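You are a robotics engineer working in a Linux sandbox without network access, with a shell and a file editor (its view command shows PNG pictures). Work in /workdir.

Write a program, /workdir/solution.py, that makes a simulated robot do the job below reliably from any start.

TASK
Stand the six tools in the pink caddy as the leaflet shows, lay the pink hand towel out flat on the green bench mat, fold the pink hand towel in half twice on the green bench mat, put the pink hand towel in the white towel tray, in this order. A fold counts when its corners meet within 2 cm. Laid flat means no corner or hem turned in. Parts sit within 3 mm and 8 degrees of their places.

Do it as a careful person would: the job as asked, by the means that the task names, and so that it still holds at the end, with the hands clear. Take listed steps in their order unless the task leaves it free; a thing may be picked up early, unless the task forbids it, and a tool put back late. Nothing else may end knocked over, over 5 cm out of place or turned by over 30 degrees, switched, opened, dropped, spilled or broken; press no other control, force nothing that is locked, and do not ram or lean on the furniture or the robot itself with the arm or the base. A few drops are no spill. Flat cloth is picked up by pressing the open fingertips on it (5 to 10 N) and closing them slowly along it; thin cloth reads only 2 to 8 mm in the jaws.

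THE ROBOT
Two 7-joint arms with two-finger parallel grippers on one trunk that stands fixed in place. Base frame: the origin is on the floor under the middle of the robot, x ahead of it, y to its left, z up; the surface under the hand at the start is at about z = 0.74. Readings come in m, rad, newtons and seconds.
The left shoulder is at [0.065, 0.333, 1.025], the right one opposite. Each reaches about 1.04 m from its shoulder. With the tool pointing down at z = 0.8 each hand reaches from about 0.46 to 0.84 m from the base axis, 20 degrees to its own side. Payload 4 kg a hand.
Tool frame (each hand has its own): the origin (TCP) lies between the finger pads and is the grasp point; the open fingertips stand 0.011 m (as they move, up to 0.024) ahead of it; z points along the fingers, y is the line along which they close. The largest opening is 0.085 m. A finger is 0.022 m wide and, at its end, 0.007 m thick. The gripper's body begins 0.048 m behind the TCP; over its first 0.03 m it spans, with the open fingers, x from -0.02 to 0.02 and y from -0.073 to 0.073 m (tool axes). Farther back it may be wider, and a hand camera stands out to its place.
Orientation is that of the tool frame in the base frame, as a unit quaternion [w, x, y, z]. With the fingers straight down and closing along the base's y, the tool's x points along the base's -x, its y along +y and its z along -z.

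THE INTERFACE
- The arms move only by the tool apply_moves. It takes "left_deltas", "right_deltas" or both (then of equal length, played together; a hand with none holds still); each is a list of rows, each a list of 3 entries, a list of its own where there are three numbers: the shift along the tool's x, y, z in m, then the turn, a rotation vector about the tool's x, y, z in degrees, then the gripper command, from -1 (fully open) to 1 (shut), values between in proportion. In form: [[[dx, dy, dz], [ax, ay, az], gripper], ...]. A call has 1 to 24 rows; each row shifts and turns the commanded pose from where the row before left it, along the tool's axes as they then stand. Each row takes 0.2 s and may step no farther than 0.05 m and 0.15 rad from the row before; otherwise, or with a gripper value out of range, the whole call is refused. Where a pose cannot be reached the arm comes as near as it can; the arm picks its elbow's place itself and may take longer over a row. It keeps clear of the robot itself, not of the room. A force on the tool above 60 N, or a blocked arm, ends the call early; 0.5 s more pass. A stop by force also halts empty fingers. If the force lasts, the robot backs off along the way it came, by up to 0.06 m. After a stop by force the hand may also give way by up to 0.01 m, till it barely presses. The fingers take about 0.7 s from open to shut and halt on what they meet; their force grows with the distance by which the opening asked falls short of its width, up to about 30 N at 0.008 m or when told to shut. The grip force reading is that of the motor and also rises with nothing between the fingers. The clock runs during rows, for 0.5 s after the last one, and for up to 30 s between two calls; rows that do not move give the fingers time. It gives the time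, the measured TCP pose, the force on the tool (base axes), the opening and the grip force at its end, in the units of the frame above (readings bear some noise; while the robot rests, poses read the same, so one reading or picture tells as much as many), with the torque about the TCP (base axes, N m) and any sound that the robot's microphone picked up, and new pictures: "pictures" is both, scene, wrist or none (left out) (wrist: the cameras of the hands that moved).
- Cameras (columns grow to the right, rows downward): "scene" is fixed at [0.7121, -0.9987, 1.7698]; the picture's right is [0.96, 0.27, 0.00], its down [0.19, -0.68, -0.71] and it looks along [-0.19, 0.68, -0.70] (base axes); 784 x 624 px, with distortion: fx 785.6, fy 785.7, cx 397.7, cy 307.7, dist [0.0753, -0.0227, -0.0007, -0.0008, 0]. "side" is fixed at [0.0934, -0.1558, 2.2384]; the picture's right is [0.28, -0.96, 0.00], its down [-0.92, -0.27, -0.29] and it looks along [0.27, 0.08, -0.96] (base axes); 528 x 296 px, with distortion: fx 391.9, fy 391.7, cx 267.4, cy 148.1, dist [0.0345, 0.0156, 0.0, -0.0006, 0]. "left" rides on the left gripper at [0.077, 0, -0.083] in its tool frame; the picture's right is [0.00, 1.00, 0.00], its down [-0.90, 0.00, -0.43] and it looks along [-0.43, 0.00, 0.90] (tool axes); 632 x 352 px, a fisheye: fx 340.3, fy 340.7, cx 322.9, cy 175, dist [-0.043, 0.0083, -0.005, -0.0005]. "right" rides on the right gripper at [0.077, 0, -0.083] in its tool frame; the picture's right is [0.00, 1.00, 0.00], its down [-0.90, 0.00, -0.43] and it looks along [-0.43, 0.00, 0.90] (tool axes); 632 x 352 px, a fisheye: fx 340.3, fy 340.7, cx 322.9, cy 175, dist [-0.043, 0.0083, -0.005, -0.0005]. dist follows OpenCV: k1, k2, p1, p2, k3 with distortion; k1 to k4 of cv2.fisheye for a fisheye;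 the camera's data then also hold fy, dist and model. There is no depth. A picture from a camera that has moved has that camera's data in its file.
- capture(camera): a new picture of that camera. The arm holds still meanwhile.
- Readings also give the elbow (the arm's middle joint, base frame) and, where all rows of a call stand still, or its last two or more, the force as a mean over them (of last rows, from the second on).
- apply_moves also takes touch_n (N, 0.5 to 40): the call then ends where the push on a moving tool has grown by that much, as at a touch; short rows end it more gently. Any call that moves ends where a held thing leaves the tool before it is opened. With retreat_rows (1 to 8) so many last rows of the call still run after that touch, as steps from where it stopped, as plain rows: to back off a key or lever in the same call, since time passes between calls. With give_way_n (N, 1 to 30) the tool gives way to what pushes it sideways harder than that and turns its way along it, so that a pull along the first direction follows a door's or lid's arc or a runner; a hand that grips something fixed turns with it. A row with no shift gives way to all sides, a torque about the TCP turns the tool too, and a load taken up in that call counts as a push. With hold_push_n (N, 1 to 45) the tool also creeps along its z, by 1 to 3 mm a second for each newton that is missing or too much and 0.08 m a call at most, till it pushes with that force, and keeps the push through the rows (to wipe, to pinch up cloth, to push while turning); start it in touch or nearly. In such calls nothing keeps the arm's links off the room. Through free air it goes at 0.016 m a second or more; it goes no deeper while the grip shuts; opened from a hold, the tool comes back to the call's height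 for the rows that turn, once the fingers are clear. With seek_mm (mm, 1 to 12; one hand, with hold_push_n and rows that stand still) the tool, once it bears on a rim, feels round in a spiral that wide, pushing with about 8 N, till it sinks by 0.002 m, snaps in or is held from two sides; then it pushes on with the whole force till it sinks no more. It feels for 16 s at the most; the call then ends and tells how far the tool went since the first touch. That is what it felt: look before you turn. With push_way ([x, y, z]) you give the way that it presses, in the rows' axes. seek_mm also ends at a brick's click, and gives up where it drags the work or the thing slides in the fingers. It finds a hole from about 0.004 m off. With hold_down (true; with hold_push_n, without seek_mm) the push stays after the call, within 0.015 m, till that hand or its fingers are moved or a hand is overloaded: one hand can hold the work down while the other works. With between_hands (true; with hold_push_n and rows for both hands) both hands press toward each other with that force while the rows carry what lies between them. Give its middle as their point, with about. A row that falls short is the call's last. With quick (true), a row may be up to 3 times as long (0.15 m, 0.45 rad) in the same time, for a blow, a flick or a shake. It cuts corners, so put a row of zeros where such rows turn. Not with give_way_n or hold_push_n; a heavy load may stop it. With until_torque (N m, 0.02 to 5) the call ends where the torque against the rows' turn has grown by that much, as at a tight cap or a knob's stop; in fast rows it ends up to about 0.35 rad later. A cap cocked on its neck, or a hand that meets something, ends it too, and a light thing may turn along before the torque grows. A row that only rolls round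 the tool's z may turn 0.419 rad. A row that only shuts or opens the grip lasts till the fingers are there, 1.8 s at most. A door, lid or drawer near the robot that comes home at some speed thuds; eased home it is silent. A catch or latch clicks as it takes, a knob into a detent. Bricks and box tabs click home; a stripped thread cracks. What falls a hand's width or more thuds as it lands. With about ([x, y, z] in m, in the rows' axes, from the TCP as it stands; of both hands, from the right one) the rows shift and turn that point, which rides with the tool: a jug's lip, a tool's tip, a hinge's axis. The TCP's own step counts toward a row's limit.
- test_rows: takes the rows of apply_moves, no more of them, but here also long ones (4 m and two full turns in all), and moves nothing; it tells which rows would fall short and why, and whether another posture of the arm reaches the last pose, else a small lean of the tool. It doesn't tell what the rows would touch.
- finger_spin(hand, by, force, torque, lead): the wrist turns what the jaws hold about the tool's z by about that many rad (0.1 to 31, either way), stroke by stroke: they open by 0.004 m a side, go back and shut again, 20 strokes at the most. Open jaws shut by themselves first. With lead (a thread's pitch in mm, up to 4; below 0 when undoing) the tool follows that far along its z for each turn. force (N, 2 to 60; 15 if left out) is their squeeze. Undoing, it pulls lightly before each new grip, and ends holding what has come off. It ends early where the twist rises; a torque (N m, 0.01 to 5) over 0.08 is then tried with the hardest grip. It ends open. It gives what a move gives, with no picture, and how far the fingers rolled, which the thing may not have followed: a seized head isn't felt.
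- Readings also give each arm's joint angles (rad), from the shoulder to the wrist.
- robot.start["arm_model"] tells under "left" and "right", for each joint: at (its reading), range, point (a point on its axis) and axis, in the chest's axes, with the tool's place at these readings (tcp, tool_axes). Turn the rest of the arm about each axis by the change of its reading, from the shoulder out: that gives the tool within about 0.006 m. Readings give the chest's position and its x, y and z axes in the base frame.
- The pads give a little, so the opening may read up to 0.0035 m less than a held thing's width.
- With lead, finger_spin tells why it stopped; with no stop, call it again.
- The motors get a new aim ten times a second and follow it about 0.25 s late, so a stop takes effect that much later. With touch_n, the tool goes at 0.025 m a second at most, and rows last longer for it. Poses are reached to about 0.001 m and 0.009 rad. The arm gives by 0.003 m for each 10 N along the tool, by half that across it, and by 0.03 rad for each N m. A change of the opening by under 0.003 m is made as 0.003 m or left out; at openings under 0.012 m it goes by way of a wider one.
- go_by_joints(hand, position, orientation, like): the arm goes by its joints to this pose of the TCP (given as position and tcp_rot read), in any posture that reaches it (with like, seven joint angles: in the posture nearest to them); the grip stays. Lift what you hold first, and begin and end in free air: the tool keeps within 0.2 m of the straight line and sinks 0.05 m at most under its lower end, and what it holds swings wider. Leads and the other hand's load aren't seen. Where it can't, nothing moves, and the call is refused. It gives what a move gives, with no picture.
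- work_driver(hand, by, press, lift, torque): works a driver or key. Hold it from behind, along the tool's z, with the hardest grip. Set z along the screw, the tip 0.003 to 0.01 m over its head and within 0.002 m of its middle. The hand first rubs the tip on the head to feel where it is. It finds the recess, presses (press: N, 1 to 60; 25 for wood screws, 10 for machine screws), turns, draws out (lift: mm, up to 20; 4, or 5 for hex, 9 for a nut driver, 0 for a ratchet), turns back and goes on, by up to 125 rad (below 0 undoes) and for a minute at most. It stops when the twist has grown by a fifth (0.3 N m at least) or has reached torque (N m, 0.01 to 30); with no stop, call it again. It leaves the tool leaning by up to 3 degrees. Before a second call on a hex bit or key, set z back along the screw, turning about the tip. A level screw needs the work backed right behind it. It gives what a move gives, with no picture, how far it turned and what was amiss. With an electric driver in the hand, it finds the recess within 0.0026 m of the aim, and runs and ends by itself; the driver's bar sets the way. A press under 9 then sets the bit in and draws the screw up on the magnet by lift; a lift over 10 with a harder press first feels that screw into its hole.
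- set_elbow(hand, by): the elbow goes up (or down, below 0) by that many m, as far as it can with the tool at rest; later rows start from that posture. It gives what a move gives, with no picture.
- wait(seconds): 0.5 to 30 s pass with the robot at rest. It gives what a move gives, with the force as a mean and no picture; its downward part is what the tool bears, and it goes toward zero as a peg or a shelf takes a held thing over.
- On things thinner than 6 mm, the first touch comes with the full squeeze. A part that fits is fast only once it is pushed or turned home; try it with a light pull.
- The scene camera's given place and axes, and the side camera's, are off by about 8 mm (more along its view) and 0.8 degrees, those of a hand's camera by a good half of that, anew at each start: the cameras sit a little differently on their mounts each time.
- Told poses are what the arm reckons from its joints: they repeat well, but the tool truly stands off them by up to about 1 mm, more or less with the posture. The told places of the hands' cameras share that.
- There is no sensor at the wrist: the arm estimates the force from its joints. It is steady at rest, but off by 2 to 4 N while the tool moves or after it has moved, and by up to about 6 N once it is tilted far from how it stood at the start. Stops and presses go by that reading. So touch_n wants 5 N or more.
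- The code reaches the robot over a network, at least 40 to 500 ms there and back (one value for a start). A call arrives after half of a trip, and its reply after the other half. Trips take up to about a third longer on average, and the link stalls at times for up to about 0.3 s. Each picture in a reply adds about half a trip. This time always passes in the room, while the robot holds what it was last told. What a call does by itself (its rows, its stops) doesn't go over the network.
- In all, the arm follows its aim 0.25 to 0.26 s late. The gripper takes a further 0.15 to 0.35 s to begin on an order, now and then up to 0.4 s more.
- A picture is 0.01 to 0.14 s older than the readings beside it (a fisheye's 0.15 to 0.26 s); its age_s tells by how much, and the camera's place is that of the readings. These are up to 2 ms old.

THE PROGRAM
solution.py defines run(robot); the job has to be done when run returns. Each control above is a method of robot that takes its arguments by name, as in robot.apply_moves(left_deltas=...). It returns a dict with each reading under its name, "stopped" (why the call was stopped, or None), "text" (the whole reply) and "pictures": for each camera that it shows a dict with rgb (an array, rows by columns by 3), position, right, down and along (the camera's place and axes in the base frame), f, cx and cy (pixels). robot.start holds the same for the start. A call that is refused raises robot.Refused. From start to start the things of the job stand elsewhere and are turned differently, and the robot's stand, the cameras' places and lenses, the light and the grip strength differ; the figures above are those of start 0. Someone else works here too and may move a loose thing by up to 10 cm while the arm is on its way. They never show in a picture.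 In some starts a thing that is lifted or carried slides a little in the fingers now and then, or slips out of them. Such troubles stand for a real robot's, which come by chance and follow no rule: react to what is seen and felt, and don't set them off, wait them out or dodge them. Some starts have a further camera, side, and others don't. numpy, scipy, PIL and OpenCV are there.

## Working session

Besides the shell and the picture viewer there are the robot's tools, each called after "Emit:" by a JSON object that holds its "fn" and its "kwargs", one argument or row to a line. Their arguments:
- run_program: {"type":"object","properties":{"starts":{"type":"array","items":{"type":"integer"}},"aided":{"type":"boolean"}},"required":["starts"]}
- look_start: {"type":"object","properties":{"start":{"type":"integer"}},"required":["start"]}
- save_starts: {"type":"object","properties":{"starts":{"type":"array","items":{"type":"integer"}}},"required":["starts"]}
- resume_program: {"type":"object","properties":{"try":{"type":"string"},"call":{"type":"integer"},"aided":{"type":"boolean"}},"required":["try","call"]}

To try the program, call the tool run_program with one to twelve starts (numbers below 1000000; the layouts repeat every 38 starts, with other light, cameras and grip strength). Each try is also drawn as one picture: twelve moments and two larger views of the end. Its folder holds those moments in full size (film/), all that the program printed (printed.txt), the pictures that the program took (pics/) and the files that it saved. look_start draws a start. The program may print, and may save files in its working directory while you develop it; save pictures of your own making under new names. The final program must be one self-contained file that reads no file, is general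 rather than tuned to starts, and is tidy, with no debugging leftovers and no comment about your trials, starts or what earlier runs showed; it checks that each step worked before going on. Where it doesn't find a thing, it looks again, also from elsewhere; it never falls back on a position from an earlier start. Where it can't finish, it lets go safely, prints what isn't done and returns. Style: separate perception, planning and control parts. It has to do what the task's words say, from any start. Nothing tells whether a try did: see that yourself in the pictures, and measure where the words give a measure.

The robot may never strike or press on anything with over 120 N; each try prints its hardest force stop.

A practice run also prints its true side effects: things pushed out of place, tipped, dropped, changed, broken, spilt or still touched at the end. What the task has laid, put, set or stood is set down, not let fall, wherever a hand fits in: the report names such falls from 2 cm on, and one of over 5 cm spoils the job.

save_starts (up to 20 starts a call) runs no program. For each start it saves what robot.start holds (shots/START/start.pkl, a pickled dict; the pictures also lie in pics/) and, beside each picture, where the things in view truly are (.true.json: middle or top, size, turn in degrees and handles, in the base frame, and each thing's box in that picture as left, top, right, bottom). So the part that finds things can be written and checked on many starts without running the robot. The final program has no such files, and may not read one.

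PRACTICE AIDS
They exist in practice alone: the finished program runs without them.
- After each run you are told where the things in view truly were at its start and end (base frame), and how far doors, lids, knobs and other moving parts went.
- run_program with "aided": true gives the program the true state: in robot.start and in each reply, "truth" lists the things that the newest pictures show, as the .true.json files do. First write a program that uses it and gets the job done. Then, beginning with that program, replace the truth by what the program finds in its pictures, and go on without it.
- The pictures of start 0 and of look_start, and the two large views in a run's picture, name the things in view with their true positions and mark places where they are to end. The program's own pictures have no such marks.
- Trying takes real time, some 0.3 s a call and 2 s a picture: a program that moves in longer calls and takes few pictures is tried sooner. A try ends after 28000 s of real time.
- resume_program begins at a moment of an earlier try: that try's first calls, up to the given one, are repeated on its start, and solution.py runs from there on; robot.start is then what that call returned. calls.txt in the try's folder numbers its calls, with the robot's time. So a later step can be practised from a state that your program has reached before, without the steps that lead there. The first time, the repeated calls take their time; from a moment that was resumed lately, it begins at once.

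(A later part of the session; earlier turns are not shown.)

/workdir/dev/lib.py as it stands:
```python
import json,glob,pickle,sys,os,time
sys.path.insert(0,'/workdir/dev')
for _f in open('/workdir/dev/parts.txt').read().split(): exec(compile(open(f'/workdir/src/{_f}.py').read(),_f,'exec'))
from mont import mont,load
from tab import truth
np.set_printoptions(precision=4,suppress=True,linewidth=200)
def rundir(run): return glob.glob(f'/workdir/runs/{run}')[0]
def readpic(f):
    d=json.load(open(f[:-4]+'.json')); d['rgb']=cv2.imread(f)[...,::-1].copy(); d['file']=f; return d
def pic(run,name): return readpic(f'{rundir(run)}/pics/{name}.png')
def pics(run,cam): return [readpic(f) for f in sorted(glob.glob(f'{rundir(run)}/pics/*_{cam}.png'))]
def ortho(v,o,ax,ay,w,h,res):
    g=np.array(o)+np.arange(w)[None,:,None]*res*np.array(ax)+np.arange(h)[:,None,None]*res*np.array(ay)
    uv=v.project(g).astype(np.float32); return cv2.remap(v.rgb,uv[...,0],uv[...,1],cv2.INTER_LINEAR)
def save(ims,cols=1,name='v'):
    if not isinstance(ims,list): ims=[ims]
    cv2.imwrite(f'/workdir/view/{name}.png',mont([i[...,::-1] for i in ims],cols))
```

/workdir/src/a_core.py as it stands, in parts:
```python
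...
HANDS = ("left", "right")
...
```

View /workdir/view/v.png

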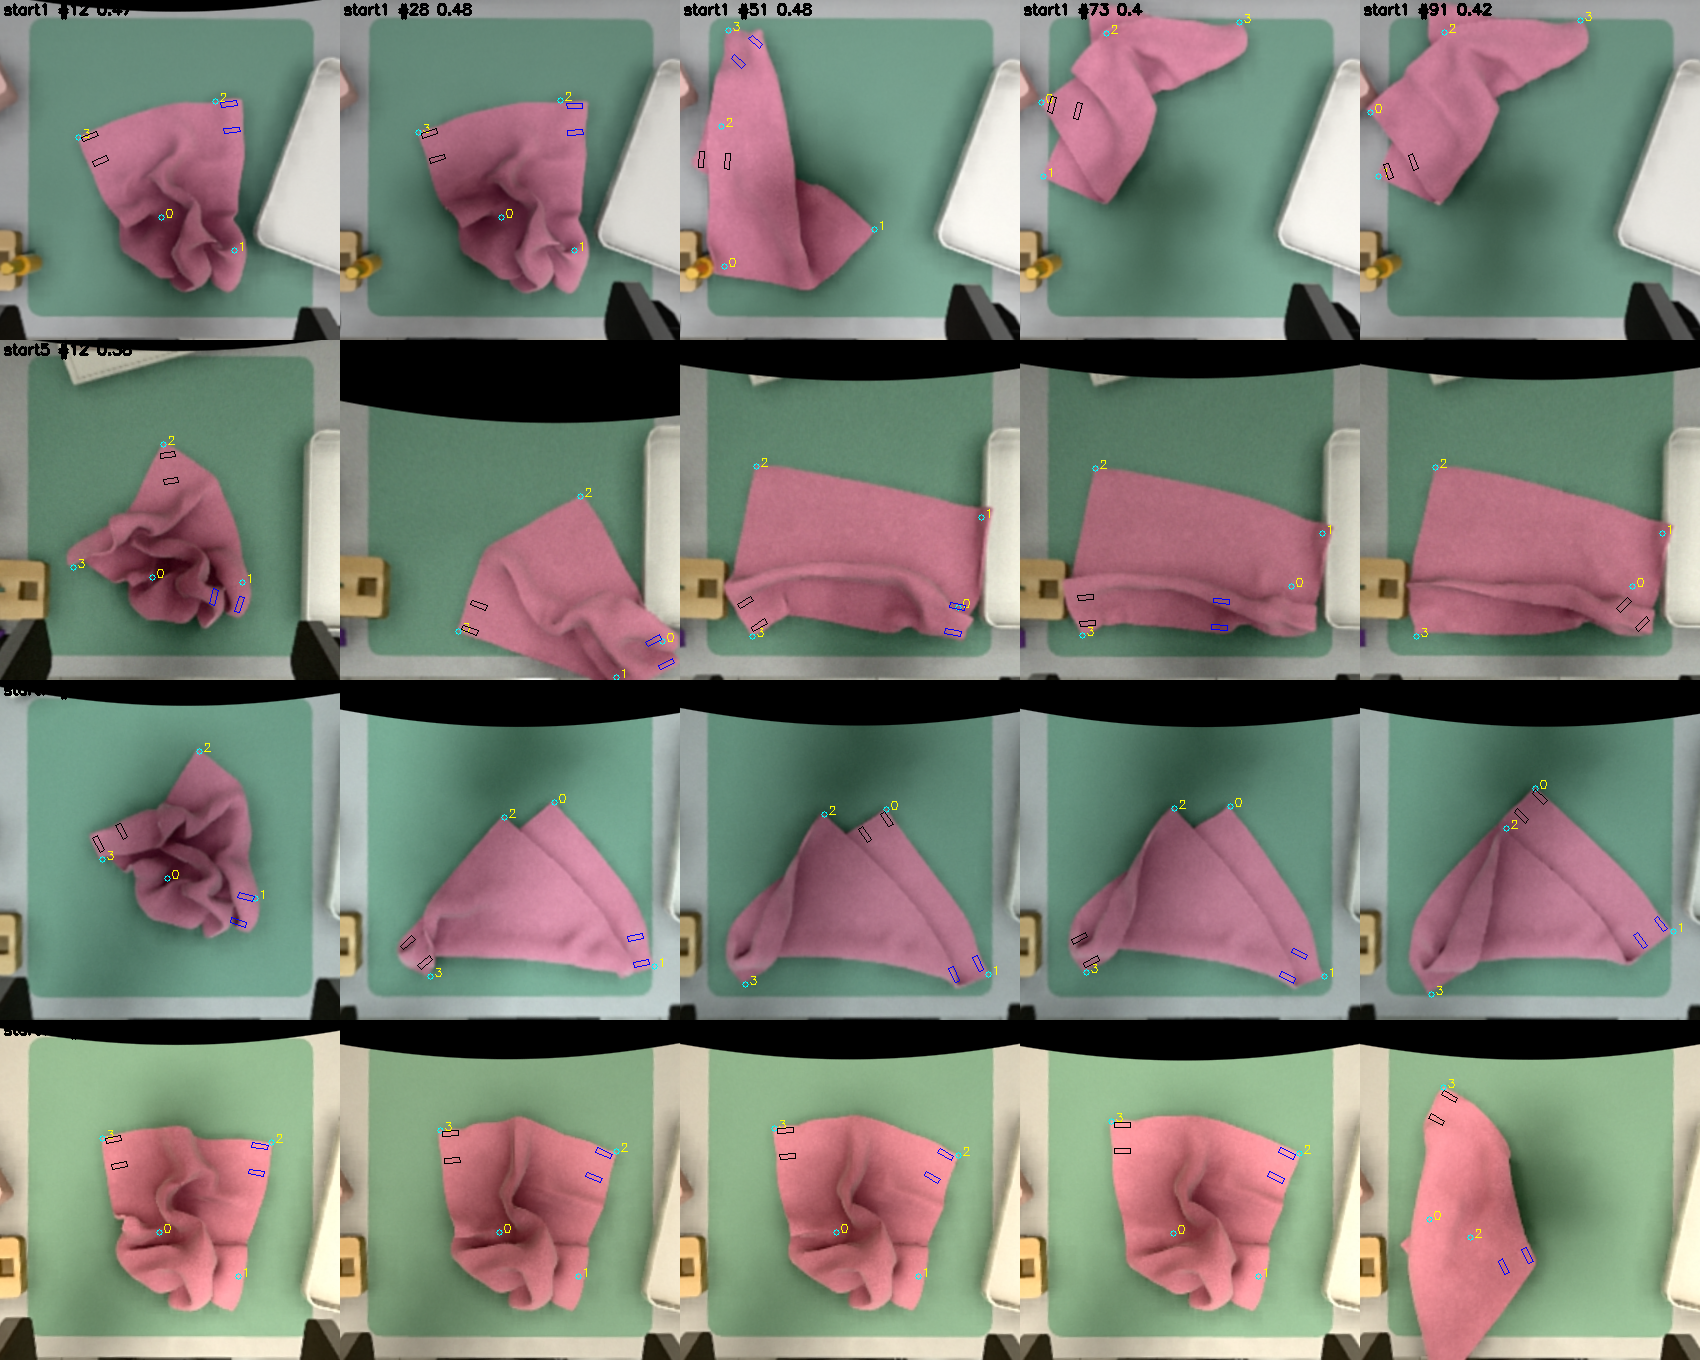

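```bash
cd /workdir && for s in 1 5 7 17; do echo "== $s"; grep -E "CARRY|hold_push|touch_n|TOWEL (hang|laid)|left the|apply (1[0-9]|2[0-9]) .*\| r" runs/011_start$s/log.txt | grep -v "apply 3 {'hold" | sed -E "s/^ +//; s/ +/ /g; s/ e=\[[^]]*\] \[[^]]*\]//g; s/0\.([0-9]{3})[0-9]?/.\1/g; s/\{'hold_push_n': 8\}/HP/; s/sides.*open/open/" | cut -d' ' -f1,3- | cut -c1-200; done
```

```text
== 1
46.3 CARRY left [ .662 -.014 .765] yaw 113 cost 0.2 right [ .706 -.203 .765] yaw 97 cost 0.2 way -3 end [ .790 -.087]
84.5 #20 apply 9 HP | l [.664, -.015, .767] F=[0.4, 0.9, 7.8] w=.008 gf=20.6 | r [.708, -.204, .770] F=[-0.3, 0.2, 7.9] w=0.0 gf=35.4 
108.2 CARRY left [ .666 -.011 .765] yaw 107 cost 0.2 right [ .704 -.210 .765] yaw 91 cost 0.2 way -3 end [ .790 -.087]
145.0 #36 apply 9 HP | l [.668, -.013, .767] F=[-2.0, 0.2, 7.8] w=.004 gf=14.6 | r [.705, -.209, .771] F=[0.3, -0.3, 7.8] w=.001 gf=0.2 
146.7 #37 apply 18 | l [.657, -.009, .811] F=[0.1, -0.3, -0.2] w=.004 gf=13.2 | r [.691, -.207, .813] F=[-1.1, -1.8, 0.7] w=0.0 gf=35.3 stopped in row 3 (right hand): the held thing left the tool; 
152.4 #38 apply 24 {'touch_n': 7} | l [.593, .017, .899] F=[-0.7, -0.1, -0.4] w=.004 gf=13.4 | r [.610, -.207, .901] F=[-1.3, 1.4, 1.6] w=0.0 gf=35.0 
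158.2 #39 apply 24 {'touch_n': 7} | l [.530, .045, .987] F=[-1.1, -1.0, -2.3] w=.004 gf=12.4 | r [.528, -.207, .987] F=[0.2, 0.7, 1.4] w=0.0 gf=35.3 
162.9 #40 apply 18 {'touch_n': 7} | l [.482, .066, 1.0531] F=[2.1, 1.8, -1.0] w=.004 gf=12.0 | r [.467, -.207, 1.0537] F=[-1.6, -0.4, 0.6] w=0.0 gf=35.7 
162.9 TOWEL hang [[433, 82, 743], [537, -157, 743], [543, 123, 833], [510, 66, 1020]] open 0.3 top 1.035
168.9 #42 apply 22 | l [.792, .047, .774] F=[-1.4, 0.6, 0.1] w=.004 gf=12.6 | r [.779, -.224, .774] F=[-0.6, -1.1, 2.3] w=0.0 gf=36.0 
168.9 TOWEL laid [[497, 58, 781], [549, -153, 743], [693, 61, 743], [822, 47, 743]] open 0.47 top .781
193.2 CARRY left [.646 .070 .765] yaw -4 cost 1.8 right [.792 .018 .768] yaw -132 cost 4.7 way -3 end [ .790 -.087]
232.3 #59 apply 9 HP | l [.648, .067, .771] F=[2.6, -2.2, 7.6] w=.004 gf=43.6 | r [.797, .022, .772] F=[-2.1, -0.8, 7.5] w=.002 gf=43.8 
237.7 #60 apply 22 | l [.467, .007, 1.0404] F=[-0.1, 3.6, -1.0] w=.002 gf=43.9 | r [.472, -.149, 1.0485] F=[-1.6, 0.4, 1.1] w=.001 gf=43.8 
239.2 #61 apply 12 {'touch_n': 7} | l [.468, .011, 1.0407] F=[0.2, -1.3, -2.1] w=.002 gf=43.9 | r [.471, -.153, 1.0492] F=[-1.2, 1.8, 2.1] w=.001 gf=43.7 stopped in row 3 (left hand): the force on the
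239.2 TOWEL hang [[542, 104, 920], [534, 44, 770], [525, 22, 955], [516, -166, 1000]] open 0.16 top 1.04
245.2 #63 apply 22 | l [0.78, -.007, .771] F=[-1.9, 0.4, 4.6] w=.002 gf=44.1 | r [.781, -.169, .774] F=[-0.1, 0.5, 3.7] w=0.0 gf=35.6 
245.2 TOWEL laid [[726, 89, 746], [621, 88, 744], [816, 5, 742], [824, -190, 757]] open 0.38 top .777
272.6 CARRY left [.720 .055 .765] yaw 167 cost 0.2 way 37 end [ .766 -.008]
304.6 #79 apply 9 HP | l [.720, .053, .769] F=[-0.8, -2.3, 8.4] w=.002 gf=20.9 
306.7 #80 apply 20 | l [.687, .015, .844] F=[0.7, 1.3, -1.0] w=0.0 gf=1.8 stopped in row 6 (left hand): the held thing left the tool; 
306.7 TOWEL hang [[713, 103, 766], [626, 92, 744], [825, -2, 743], [839, -188, 743]] open 0.41 top .778
316.2 TOWEL laid [[713, 103, 766], [626, 92, 744], [826, -1, 743], [839, -188, 743]] open 0.41 top .778
330.2 CARRY left [.637 .061 .765] yaw -160 cost 0.2 way 37 end [ .766 -.008]
362.4 #97 apply 9 HP | l [.639, .059, .769] F=[1.6, -0.7, 8.1] w=0.0 gf=6.4 
== 5
42.6 CARRY left [ .741 -.059 .768] yaw -82 cost 3.5 right [ .557 -.149 .765] yaw 163 cost 0.2 way 0 end [ .787 -.077 ]
74.9 #20 apply 9 HP | l [.746, -.071, .767] F=[1.4, -2.5, 9.4] w=.002 gf=13.9 | r [.558, -.147, .775] F=[-0.8, 1.5, 8.1] w=.003 gf=34.5 
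76.3 #21 apply 19 | l [.723, -.054, .814] F=[-1.1, -0.4, -0.4] w=0.0 gf=0.0 | r [.551, -.153, .817] F=[-1.1, -0.7, 0.6] w=.002 gf=34.8 stopped in row 4 (left hand): the held thing left the tool; 
81.7 #22 apply 24 {'touch_n': 7} | l [.641, -.017, .892] F=[-0.4, -0.8, -1.9] w=0.0 gf=0.1 | r [.525, -.173, .893] F=[-0.5, -0.1, 0.1] w=.002 gf=35.2 
87.4 #23 apply 24 {'touch_n': 7} | l [.559, .019, .969] F=[0.8, -2.5, -0.9] w=0.0 gf=0.0 | r [.499, -.193, .970] F=[-0.5, -0.9, -0.6] w=0.0 gf=28.0 stopped in row 24 (right hand): the held thing left 
87.4 TOWEL hang [[500, -284, 743], [449, -219, 749], [703, -169, 743], [514, 2, 745]] open 0.5 top 0.8
93.0 #25 apply 24 | l [.775, .030, .808] F=[0.7, 0.0, 1.2] w=0.0 gf=0.0 | r [.776, -.183, .808] F=[-2.1, 0.0, 1.0] w=0.0 gf=27.6 
94.0 TOWEL laid [[500, -284, 743], [449, -219, 749], [703, -169, 743], [514, 2, 745]] open 0.5 top 0.8
113.9 CARRY left [ .533 -.020 .765] yaw -110 cost 0.8 right [ .484 -.280 .765] yaw -61 cost 0.5 way 180 end [ .547 -.077 ]
136.2 #45 apply 9 HP | l [.534, -.022, .767] F=[-0.8, -1.8, 8.7] w=.007 gf=32.4 | r [.486, -.280, .772] F=[1.9, -0.8, 7.3] w=.006 gf=22.0 
141.2 #46 apply 22 | l [.840, .056, 1.0411] F=[0.3, -2.2, -1.1] w=.003 gf=34.7 | r [.845, -.208, 1.0451] F=[-1.3, -0.1, -0.5] w=.006 gf=20.5 
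142.4 #47 apply 2 {'touch_n': 7} | l [.839, .059, 1.0478] F=[2.4, -2.3, 0.2] w=.003 gf=34.7 | r [.845, -.214, 1.0511] F=[-0.3, -1.2, 0.1] w=.006 gf=20.2 
142.4 TOWEL hang [[865, -226, 977], [916, -272, 896], [883, 60, 805], [847, 67, 1013]] open 0.25 top 1.038
147.6 #49 apply 22 | l [.528, .059, .769] F=[0.8, -0.4, -0.1] w=.003 gf=35.1 | r [.535, -.213, .773] F=[-1.0, -1.4, 3.9] w=.006 gf=20.1 
147.6 TOWEL laid [[567, -217, 742], [675, -254, 786], [745, 61, 743], [532, 67, 743]] open 0.64 top .786
167.2 CARRY left [.538 .066 .765] yaw 122 cost 0.8 right [ .530 -.217 .765] yaw -100 cost 0.5 way 180 end [ .547 -.077 ]
188.1 #69 apply 9 HP | l [.540, .065, .767] F=[0.4, 0.3, 7.6] w=.003 gf=34.8 | r [.531, -.217, .770] F=[-0.6, -2.1, 7.6] w=.004 gf=34.9 
192.7 #70 apply 20 | l [.840, .060, 1.041] F=[-0.5, -2.0, 0.1] w=.002 gf=34.4 | r [.845, -.214, 1.0457] F=[0.0, -0.3, 0.1] w=.004 gf=35.0 
192.7 TOWEL hang [[857, -229, 940], [864, -272, 891], [858, 63, 802], [847, 76, 1009]] open 0.21 top 1.038
197.9 #72 apply 22 | l [0.53, .060, .767] F=[0.9, -1.4, 1.1] w=.002 gf=34.7 | r [.535, -.213, .773] F=[0.0, -0.7, 1.5] w=.004 gf=34.7 
197.9 TOWEL laid [[590, -210, 743], [652, -255, 783], [742, 63, 743], [534, 76, 743]] open 0.63 top .785
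216.4 CARRY left [.543 .074 .765] yaw -86 cost 1.8 right [ .538 -.112 .765] yaw -94 cost 0.5 way 180 end [ .547 -.077 ]
241.5 #92 apply 9 HP | l [.545, .073, .768] F=[0.9, -0.4, 7.5] w=.006 gf=13.8 | r [.539, -.111, .771] F=[-1.3, 0.3, 7.8] w=.001 gf=2.9 
261.3 CARRY left [ .534 -.211 .767] yaw 134 cost 1.4 way 40 end [.759 .000]
282.5 #108 apply 9 HP | l [.537, -.217, .772] F=[-1.7, -0.6, 10.7] w=.004 gf=34.5 
290.4 TOWEL hang [[596, -148, 918], [536, -162, 867], [676, -115, 743], [449, -72, 746]] open 0.29 top 1.001
295.7 TOWEL laid [[764, -43, 743], [693, -11, 742], [700, -115, 743], [477, -66, 745]] open 0.38 top .788
== 7
44.6 CARRY left [.653 .166 .765] yaw -151 cost 0.5 right [ .553 -.018 .765] yaw -107 cost 0.5 way 180 end [.499 .080]
71.7 #20 apply 9 HP | l [.656, .165, .769] F=[-0.5, -2.3, 8.1] w=.004 gf=17.5 | r [.555, -.018, .774] F=[0.6, -0.8, 7.0] w=.006 gf=18.8 
76.3 #21 apply 18 | l [.797, .185, 1.0438] F=[-1.2, -2.2, -3.3] w=.003 gf=27.5 | r [.798, -.023, 1.0436] F=[0.4, 0.9, -0.3] w=.005 gf=17.6 
78.7 #22 apply 7 {'touch_n': 7} | l [.798, .217, 1.0514] F=[-1.1, -1.9, -2.6] w=.003 gf=27.7 | r [.797, -.056, 1.0494] F=[1.4, 0.7, -0.2] w=.005 gf=17.4 
78.7 TOWEL hang [[820, 16, 788], [773, -71, 969], [829, 93, 848], [797, 192, 1014]] open 0.21 top 1.045
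84.7 #24 apply 22 | l [.487, .218, .770] F=[-1.6, -0.8, 1.0] w=.003 gf=27.5 | r [.487, -.054, .773] F=[1.4, 0.0, 5.1] w=.005 gf=17.3 
84.7 TOWEL laid [[706, 21, 744], [475, -100, 745], [684, 87, 743], [481, 199, 743]] open 0.51 top .768
105.8 CARRY left [.492 .213 .765] yaw -48 cost 0.5 right [ .495 -.097 .765] yaw -77 cost 0.5 way 180 end [.499 .080]
139.2 #41 apply 9 HP | l [.493, .212, .767] F=[-1.4, -2.6, 7.0] w=.013 gf=28.0 | r [.496, -.096, .768] F=[-1.5, 0.9, 8.0] w=.004 gf=22.8 
144.1 #42 apply 20 | l [.797, .217, 1.0434] F=[-1.3, -1.8, -1.2] w=.006 gf=24.3 | r [.797, -.057, 1.0451] F=[-0.1, -1.1, -0.1] w=.003 gf=21.1 
144.1 TOWEL hang [[911, 27, 845], [799, -84, 1002], [927, 106, 883], [799, 237, 999]] open 0.33 top 1.039
150.2 #44 apply 22 | l [.488, .218, .772] F=[-3.2, -0.5, 0.4] w=.006 gf=24.1 | r [.486, -.056, .772] F=[1.9, -0.6, 0.8] w=.003 gf=20.9 
150.2 TOWEL laid [[693, 31, 744], [482, -83, 743], [688, 120, 750], [481, 240, 743]] open 0.48 top .774
170.7 CARRY left [.669 .046 .765] yaw -145 cost 0.0 right [ .470 -.080 .765] yaw -155 cost 0.2 way 0 end [.739 .080]
195.8 #61 apply 9 HP | l [.670, .046, .766] F=[-0.3, -2.7, 7.0] w=.008 gf=23.3 | r [.471, -.079, .767] F=[-0.4, -0.9, 8.1] w=0.0 gf=22.6 
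212.9 CARRY left [.496 .229 .765] yaw -63 cost 0.5 right [ .474 -.061 .765] yaw -117 cost 0.5 way 180 end [.499 .080]
240.8 #77 apply 9 HP | l [.498, .229, .768] F=[-0.8, -1.6, 1.2] w=.014 gf=1.1 | r [.474, -.060, .769] F=[0.2, -0.6, 2.5] w=.012 gf=0.4 stopped in row 4 (left hand): the held thing left the tool; 
245.8 #78 apply 20 | l [.797, .218, 1.0489] F=[0.1, 1.6, -2.3] w=.004 gf=27.9 | r [.797, -.057, 1.0497] F=[3.0, -1.4, -2.6] w=.003 gf=2.5 
245.8 TOWEL hang [[885, 76, 799], [785, -92, 973], [906, 93, 899], [791, 212, 985]] open 0.28 top 1.051
251.8 #80 apply 22 | l [.487, .218, .770] F=[-0.8, -1.2, 0.4] w=.004 gf=28.0 | r [.488, -.057, .770] F=[0.6, 0.3, 0.2] w=.003 gf=2.9 
251.8 TOWEL laid [[723, 75, 745], [518, -112, 744], [668, 117, 773], [468, 228, 745]] open 0.52 top 0.78
272.2 CARRY left [.697 .081 .765] yaw 47 cost 0.0 right [ .521 -.086 .765] yaw -142 cost 0.2 way 0 end [.739 .080]
305.2 #97 apply 9 HP | l [.698, .081, .766] F=[-0.4, -2.5, 8.3] w=0.0 gf=7.6 | r [.522, -.085, .767] F=[1.3, -2.1, 8.1] w=.001 gf=2.4 
== 17
43.8 CARRY left [.686 .056 .765] yaw 102 cost 0.0 right [ .676 -.142 .765] yaw 82 cost 0.0 way -3 end [ .736 -.021]
80.1 #20 apply 9 HP | l [.688, .055, .767] F=[-0.7, -1.9, 8.3] w=.008 gf=26.1 | r [.677, -.141, .767] F=[-1.5, -0.2, 7.8] w=0.0 gf=7.2 
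101.9 CARRY left [.694 .063 .765] yaw 94 cost 0.0 right [ .668 -.143 .765] yaw 67 cost 0.0 way -3 end [ .736 -.021]
137.8 #36 apply 9 HP | l [.695, .062, .767] F=[-0.9, -2.2, 7.9] w=.003 gf=40.9 | r [.669, -.142, .767] F=[0.4, 1.1, 8.3] w=0.0 gf=1.3 
161.9 CARRY left [.699 .070 .765] yaw 95 cost 0.0 right [ .667 -.143 .765] yaw 59 cost 0.0 way -3 end [ .736 -.021]
195.1 #52 apply 9 HP | l [.700, .068, .766] F=[-0.7, -1.6, 7.4] w=.004 gf=14.4 | r [.668, -.142, .767] F=[-0.7, 3.7, 8.0] w=0.0 gf=32.7 
219.7 CARRY left [.706 .076 .765] yaw 90 cost 0.0 right [ .668 -.146 .765] yaw 65 cost 0.0 way -3 end [ .736 -.021]
251.5 #68 apply 9 HP | l [.708, .075, .767] F=[-1.6, -1.0, 7.9] w=.003 gf=41.1 | r [.669, -.145, .767] F=[-1.5, 1.9, 8.1] w=.008 gf=21.5 
256.0 #69 apply 19 | l [.433, .108, 1.0462] F=[-0.1, -1.8, -0.5] w=.003 gf=40.8 | r [.421, -.117, 1.0479] F=[1.9, -0.1, 0.8] w=.008 gf=20.8 
257.7 #70 apply 6 {'touch_n': 7} | l [.434, .117, 1.0505] F=[0.0, -1.1, -1.1] w=.003 gf=41.0 | r [.421, -.128, 1.0511] F=[0.3, 0.7, 0.9] w=.003 gf=0.0 stopped in row 5 (right hand): the force on the t
257.7 TOWEL hang [[549, 139, 743], [365, 30, 662], [462, 92, 809], [452, 121, 1016]] open 0.2 top 1.03
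263.6 #72 apply 22 | l [.744, .096, .773] F=[-0.9, -1.9, -0.8] w=.003 gf=40.8 | r [.730, -.142, .772] F=[0.3, 1.2, 1.4] w=0.0 gf=32.9 
263.6 TOWEL laid [[592, 123, 743], [356, 101, 726], [566, 65, 743], [764, 99, 743]] open 0.46 top .777
285.4 CARRY left [.746 .098 .767] yaw -119 cost 0.6 right [ .529 -.000 .767] yaw -155 cost 0.6 way -3 end [ .736 -.021]
313.3 #89 apply 9 HP | l [.749, .102, .768] F=[-1.3, -0.9, 7.9] w=.003 gf=40.6 | r [.534, .001, .768] F=[-1.3, -1.3, 7.8] w=0.0 gf=11.4 
```

```bash
cd /workdir && cat > dev/t13.py <<'EOF'
exec(open('/workdir/dev/L.py').read())
ims=[]
for run,ns in(('005_start1',('029','032','035','036')),('005_start7',('029','032','035','036'))):
    for h in HANDS:
        for n in ns: ims.append(cv2.resize(pic(run,f'{n}_{h}')['rgb'][110:352,180:470],None,fx=1.6,fy=1.6,interpolation=cv2.INTER_CUBIC))
save(ims,4)
EOF
python3 dev/t13.py; grep -n "def pinch" -A16 dev/x_ctl.py dev/x*.py | head -40
```

```text
dev/x_ctl.py:62:def pinch(c,G,w,mode,layers=1):
dev/x_ctl.py-63-    c.go({h:[Pose(at_height(P.p,0.743+0.003*layers+lowest(P,w)+0.012),P.R)] for h,P in G.items()},w=w,tag='down',still=1,pictures='wrist')
dev/x_ctl.py-64-    if mode=='hold':
dev/x_ctl.py-65-        c.go({h:[Pose(at_height(P.p,0.74+0.003*layers+lowest(P,w)),P.R)] for h,P in G.items()},step=0.005,tag='near')
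dev/x_ctl.py-66-        c.go({h:[c.pose(h)] for h in G},w=0.0,n=8,hold_push_n=7,tag='close',pictures='wrist')
dev/x_ctl.py-67-    else:
dev/x_ctl.py-68-        c.go({h:[Pose(at_height(P.p,0.74+0.003*layers+lowest(P,w)-0.003),P.R)] for h,P in G.items()},step=0.005,still=1,tag='press')
dev/x_ctl.py-69-        c.go({h:[c.pose(h).raised(lowest(P,0)-lowest(P,w))] for h,P in G.items()},w=0.0,n=8,still=2,tag='close',pictures='wrist')
dev/x_ctl.py-70-def outline(pic,mat):
dev/x_ctl.py-71-    v=View(pic); g=np.mgrid[-0.24:0.24:0.002,-0.26:0.26:0.002]; P=at_height(np.moveaxis(g,0,-1)+mat[:2],0.746)
dev/x_ctl.py-72-    uv=v.project(P).astype(np.float32); im=cv2.remap(v.rgb,uv[...,0],uv[...,1],cv2.INTER_LINEAR).astype(float)+1
dev/x_ctl.py-73-    m=(im[...,0]/im[...,1]>1.5)&(im[...,2]>im[...,1]*1.05)&(im[...,0]>40)
dev/x_ctl.py-74-    m=ndimage.binary_opening(m,iterations=1); l,n=ndimage.label(m); m=l==1+np.argmax(np.bincount(l.ravel())[1:])
dev/x_ctl.py-75-    return P[m]
--
dev/x_ctl.py:62:def pinch(c,G,w,mode,layers=1):
dev/x_ctl.py-63-    c.go({h:[Pose(at_height(P.p,0.743+0.003*layers+lowest(P,w)+0.012),P.R)] for h,P in G.items()},w=w,tag='down',still=1,pictures='wrist')
dev/x_ctl.py-64-    if mode=='hold':
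dev/x_ctl.py-65-        c.go({h:[Pose(at_height(P.p,0.74+0.003*layers+lowest(P,w)),P.R)] for h,P in G.items()},step=0.005,tag='near')
dev/x_ctl.py-66-        c.go({h:[c.pose(h)] for h in G},w=0.0,n=8,hold_push_n=7,tag='close',pictures='wrist')
dev/x_ctl.py-67-    else:
dev/x_ctl.py-68-        c.go({h:[Pose(at_height(P.p,0.74+0.003*layers+lowest(P,w)-0.003),P.R)] for h,P in G.items()},step=0.005,still=1,tag='press')
dev/x_ctl.py-69-        c.go({h:[c.pose(h).raised(lowest(P,0)-lowest(P,w))] for h,P in G.items()},w=0.0,n=8,still=2,tag='close',pictures='wrist')
dev/x_ctl.py-70-def outline(pic,mat):
dev/x_ctl.py-71-    v=View(pic); g=np.mgrid[-0.24:0.24:0.002,-0.26:0.26:0.002]; P=at_height(np.moveaxis(g,0,-1)+mat[:2],0.746)
dev/x_ctl.py-72-    uv=v.project(P).astype(np.float32); im=cv2.remap(v.rgb,uv[...,0],uv[...,1],cv2.INTER_LINEAR).astype(float)+1
dev/x_ctl.py-73-    m=(im[...,0]/im[...,1]>1.5)&(im[...,2]>im[...,1]*1.05)&(im[...,0]>40)
dev/x_ctl.py-74-    m=ndimage.binary_opening(m,iterations=1); l,n=ndimage.label(m); m=l==1+np.argmax(np.bincount(l.ravel())[1:])
dev/x_ctl.py-75-    return P[m]
```

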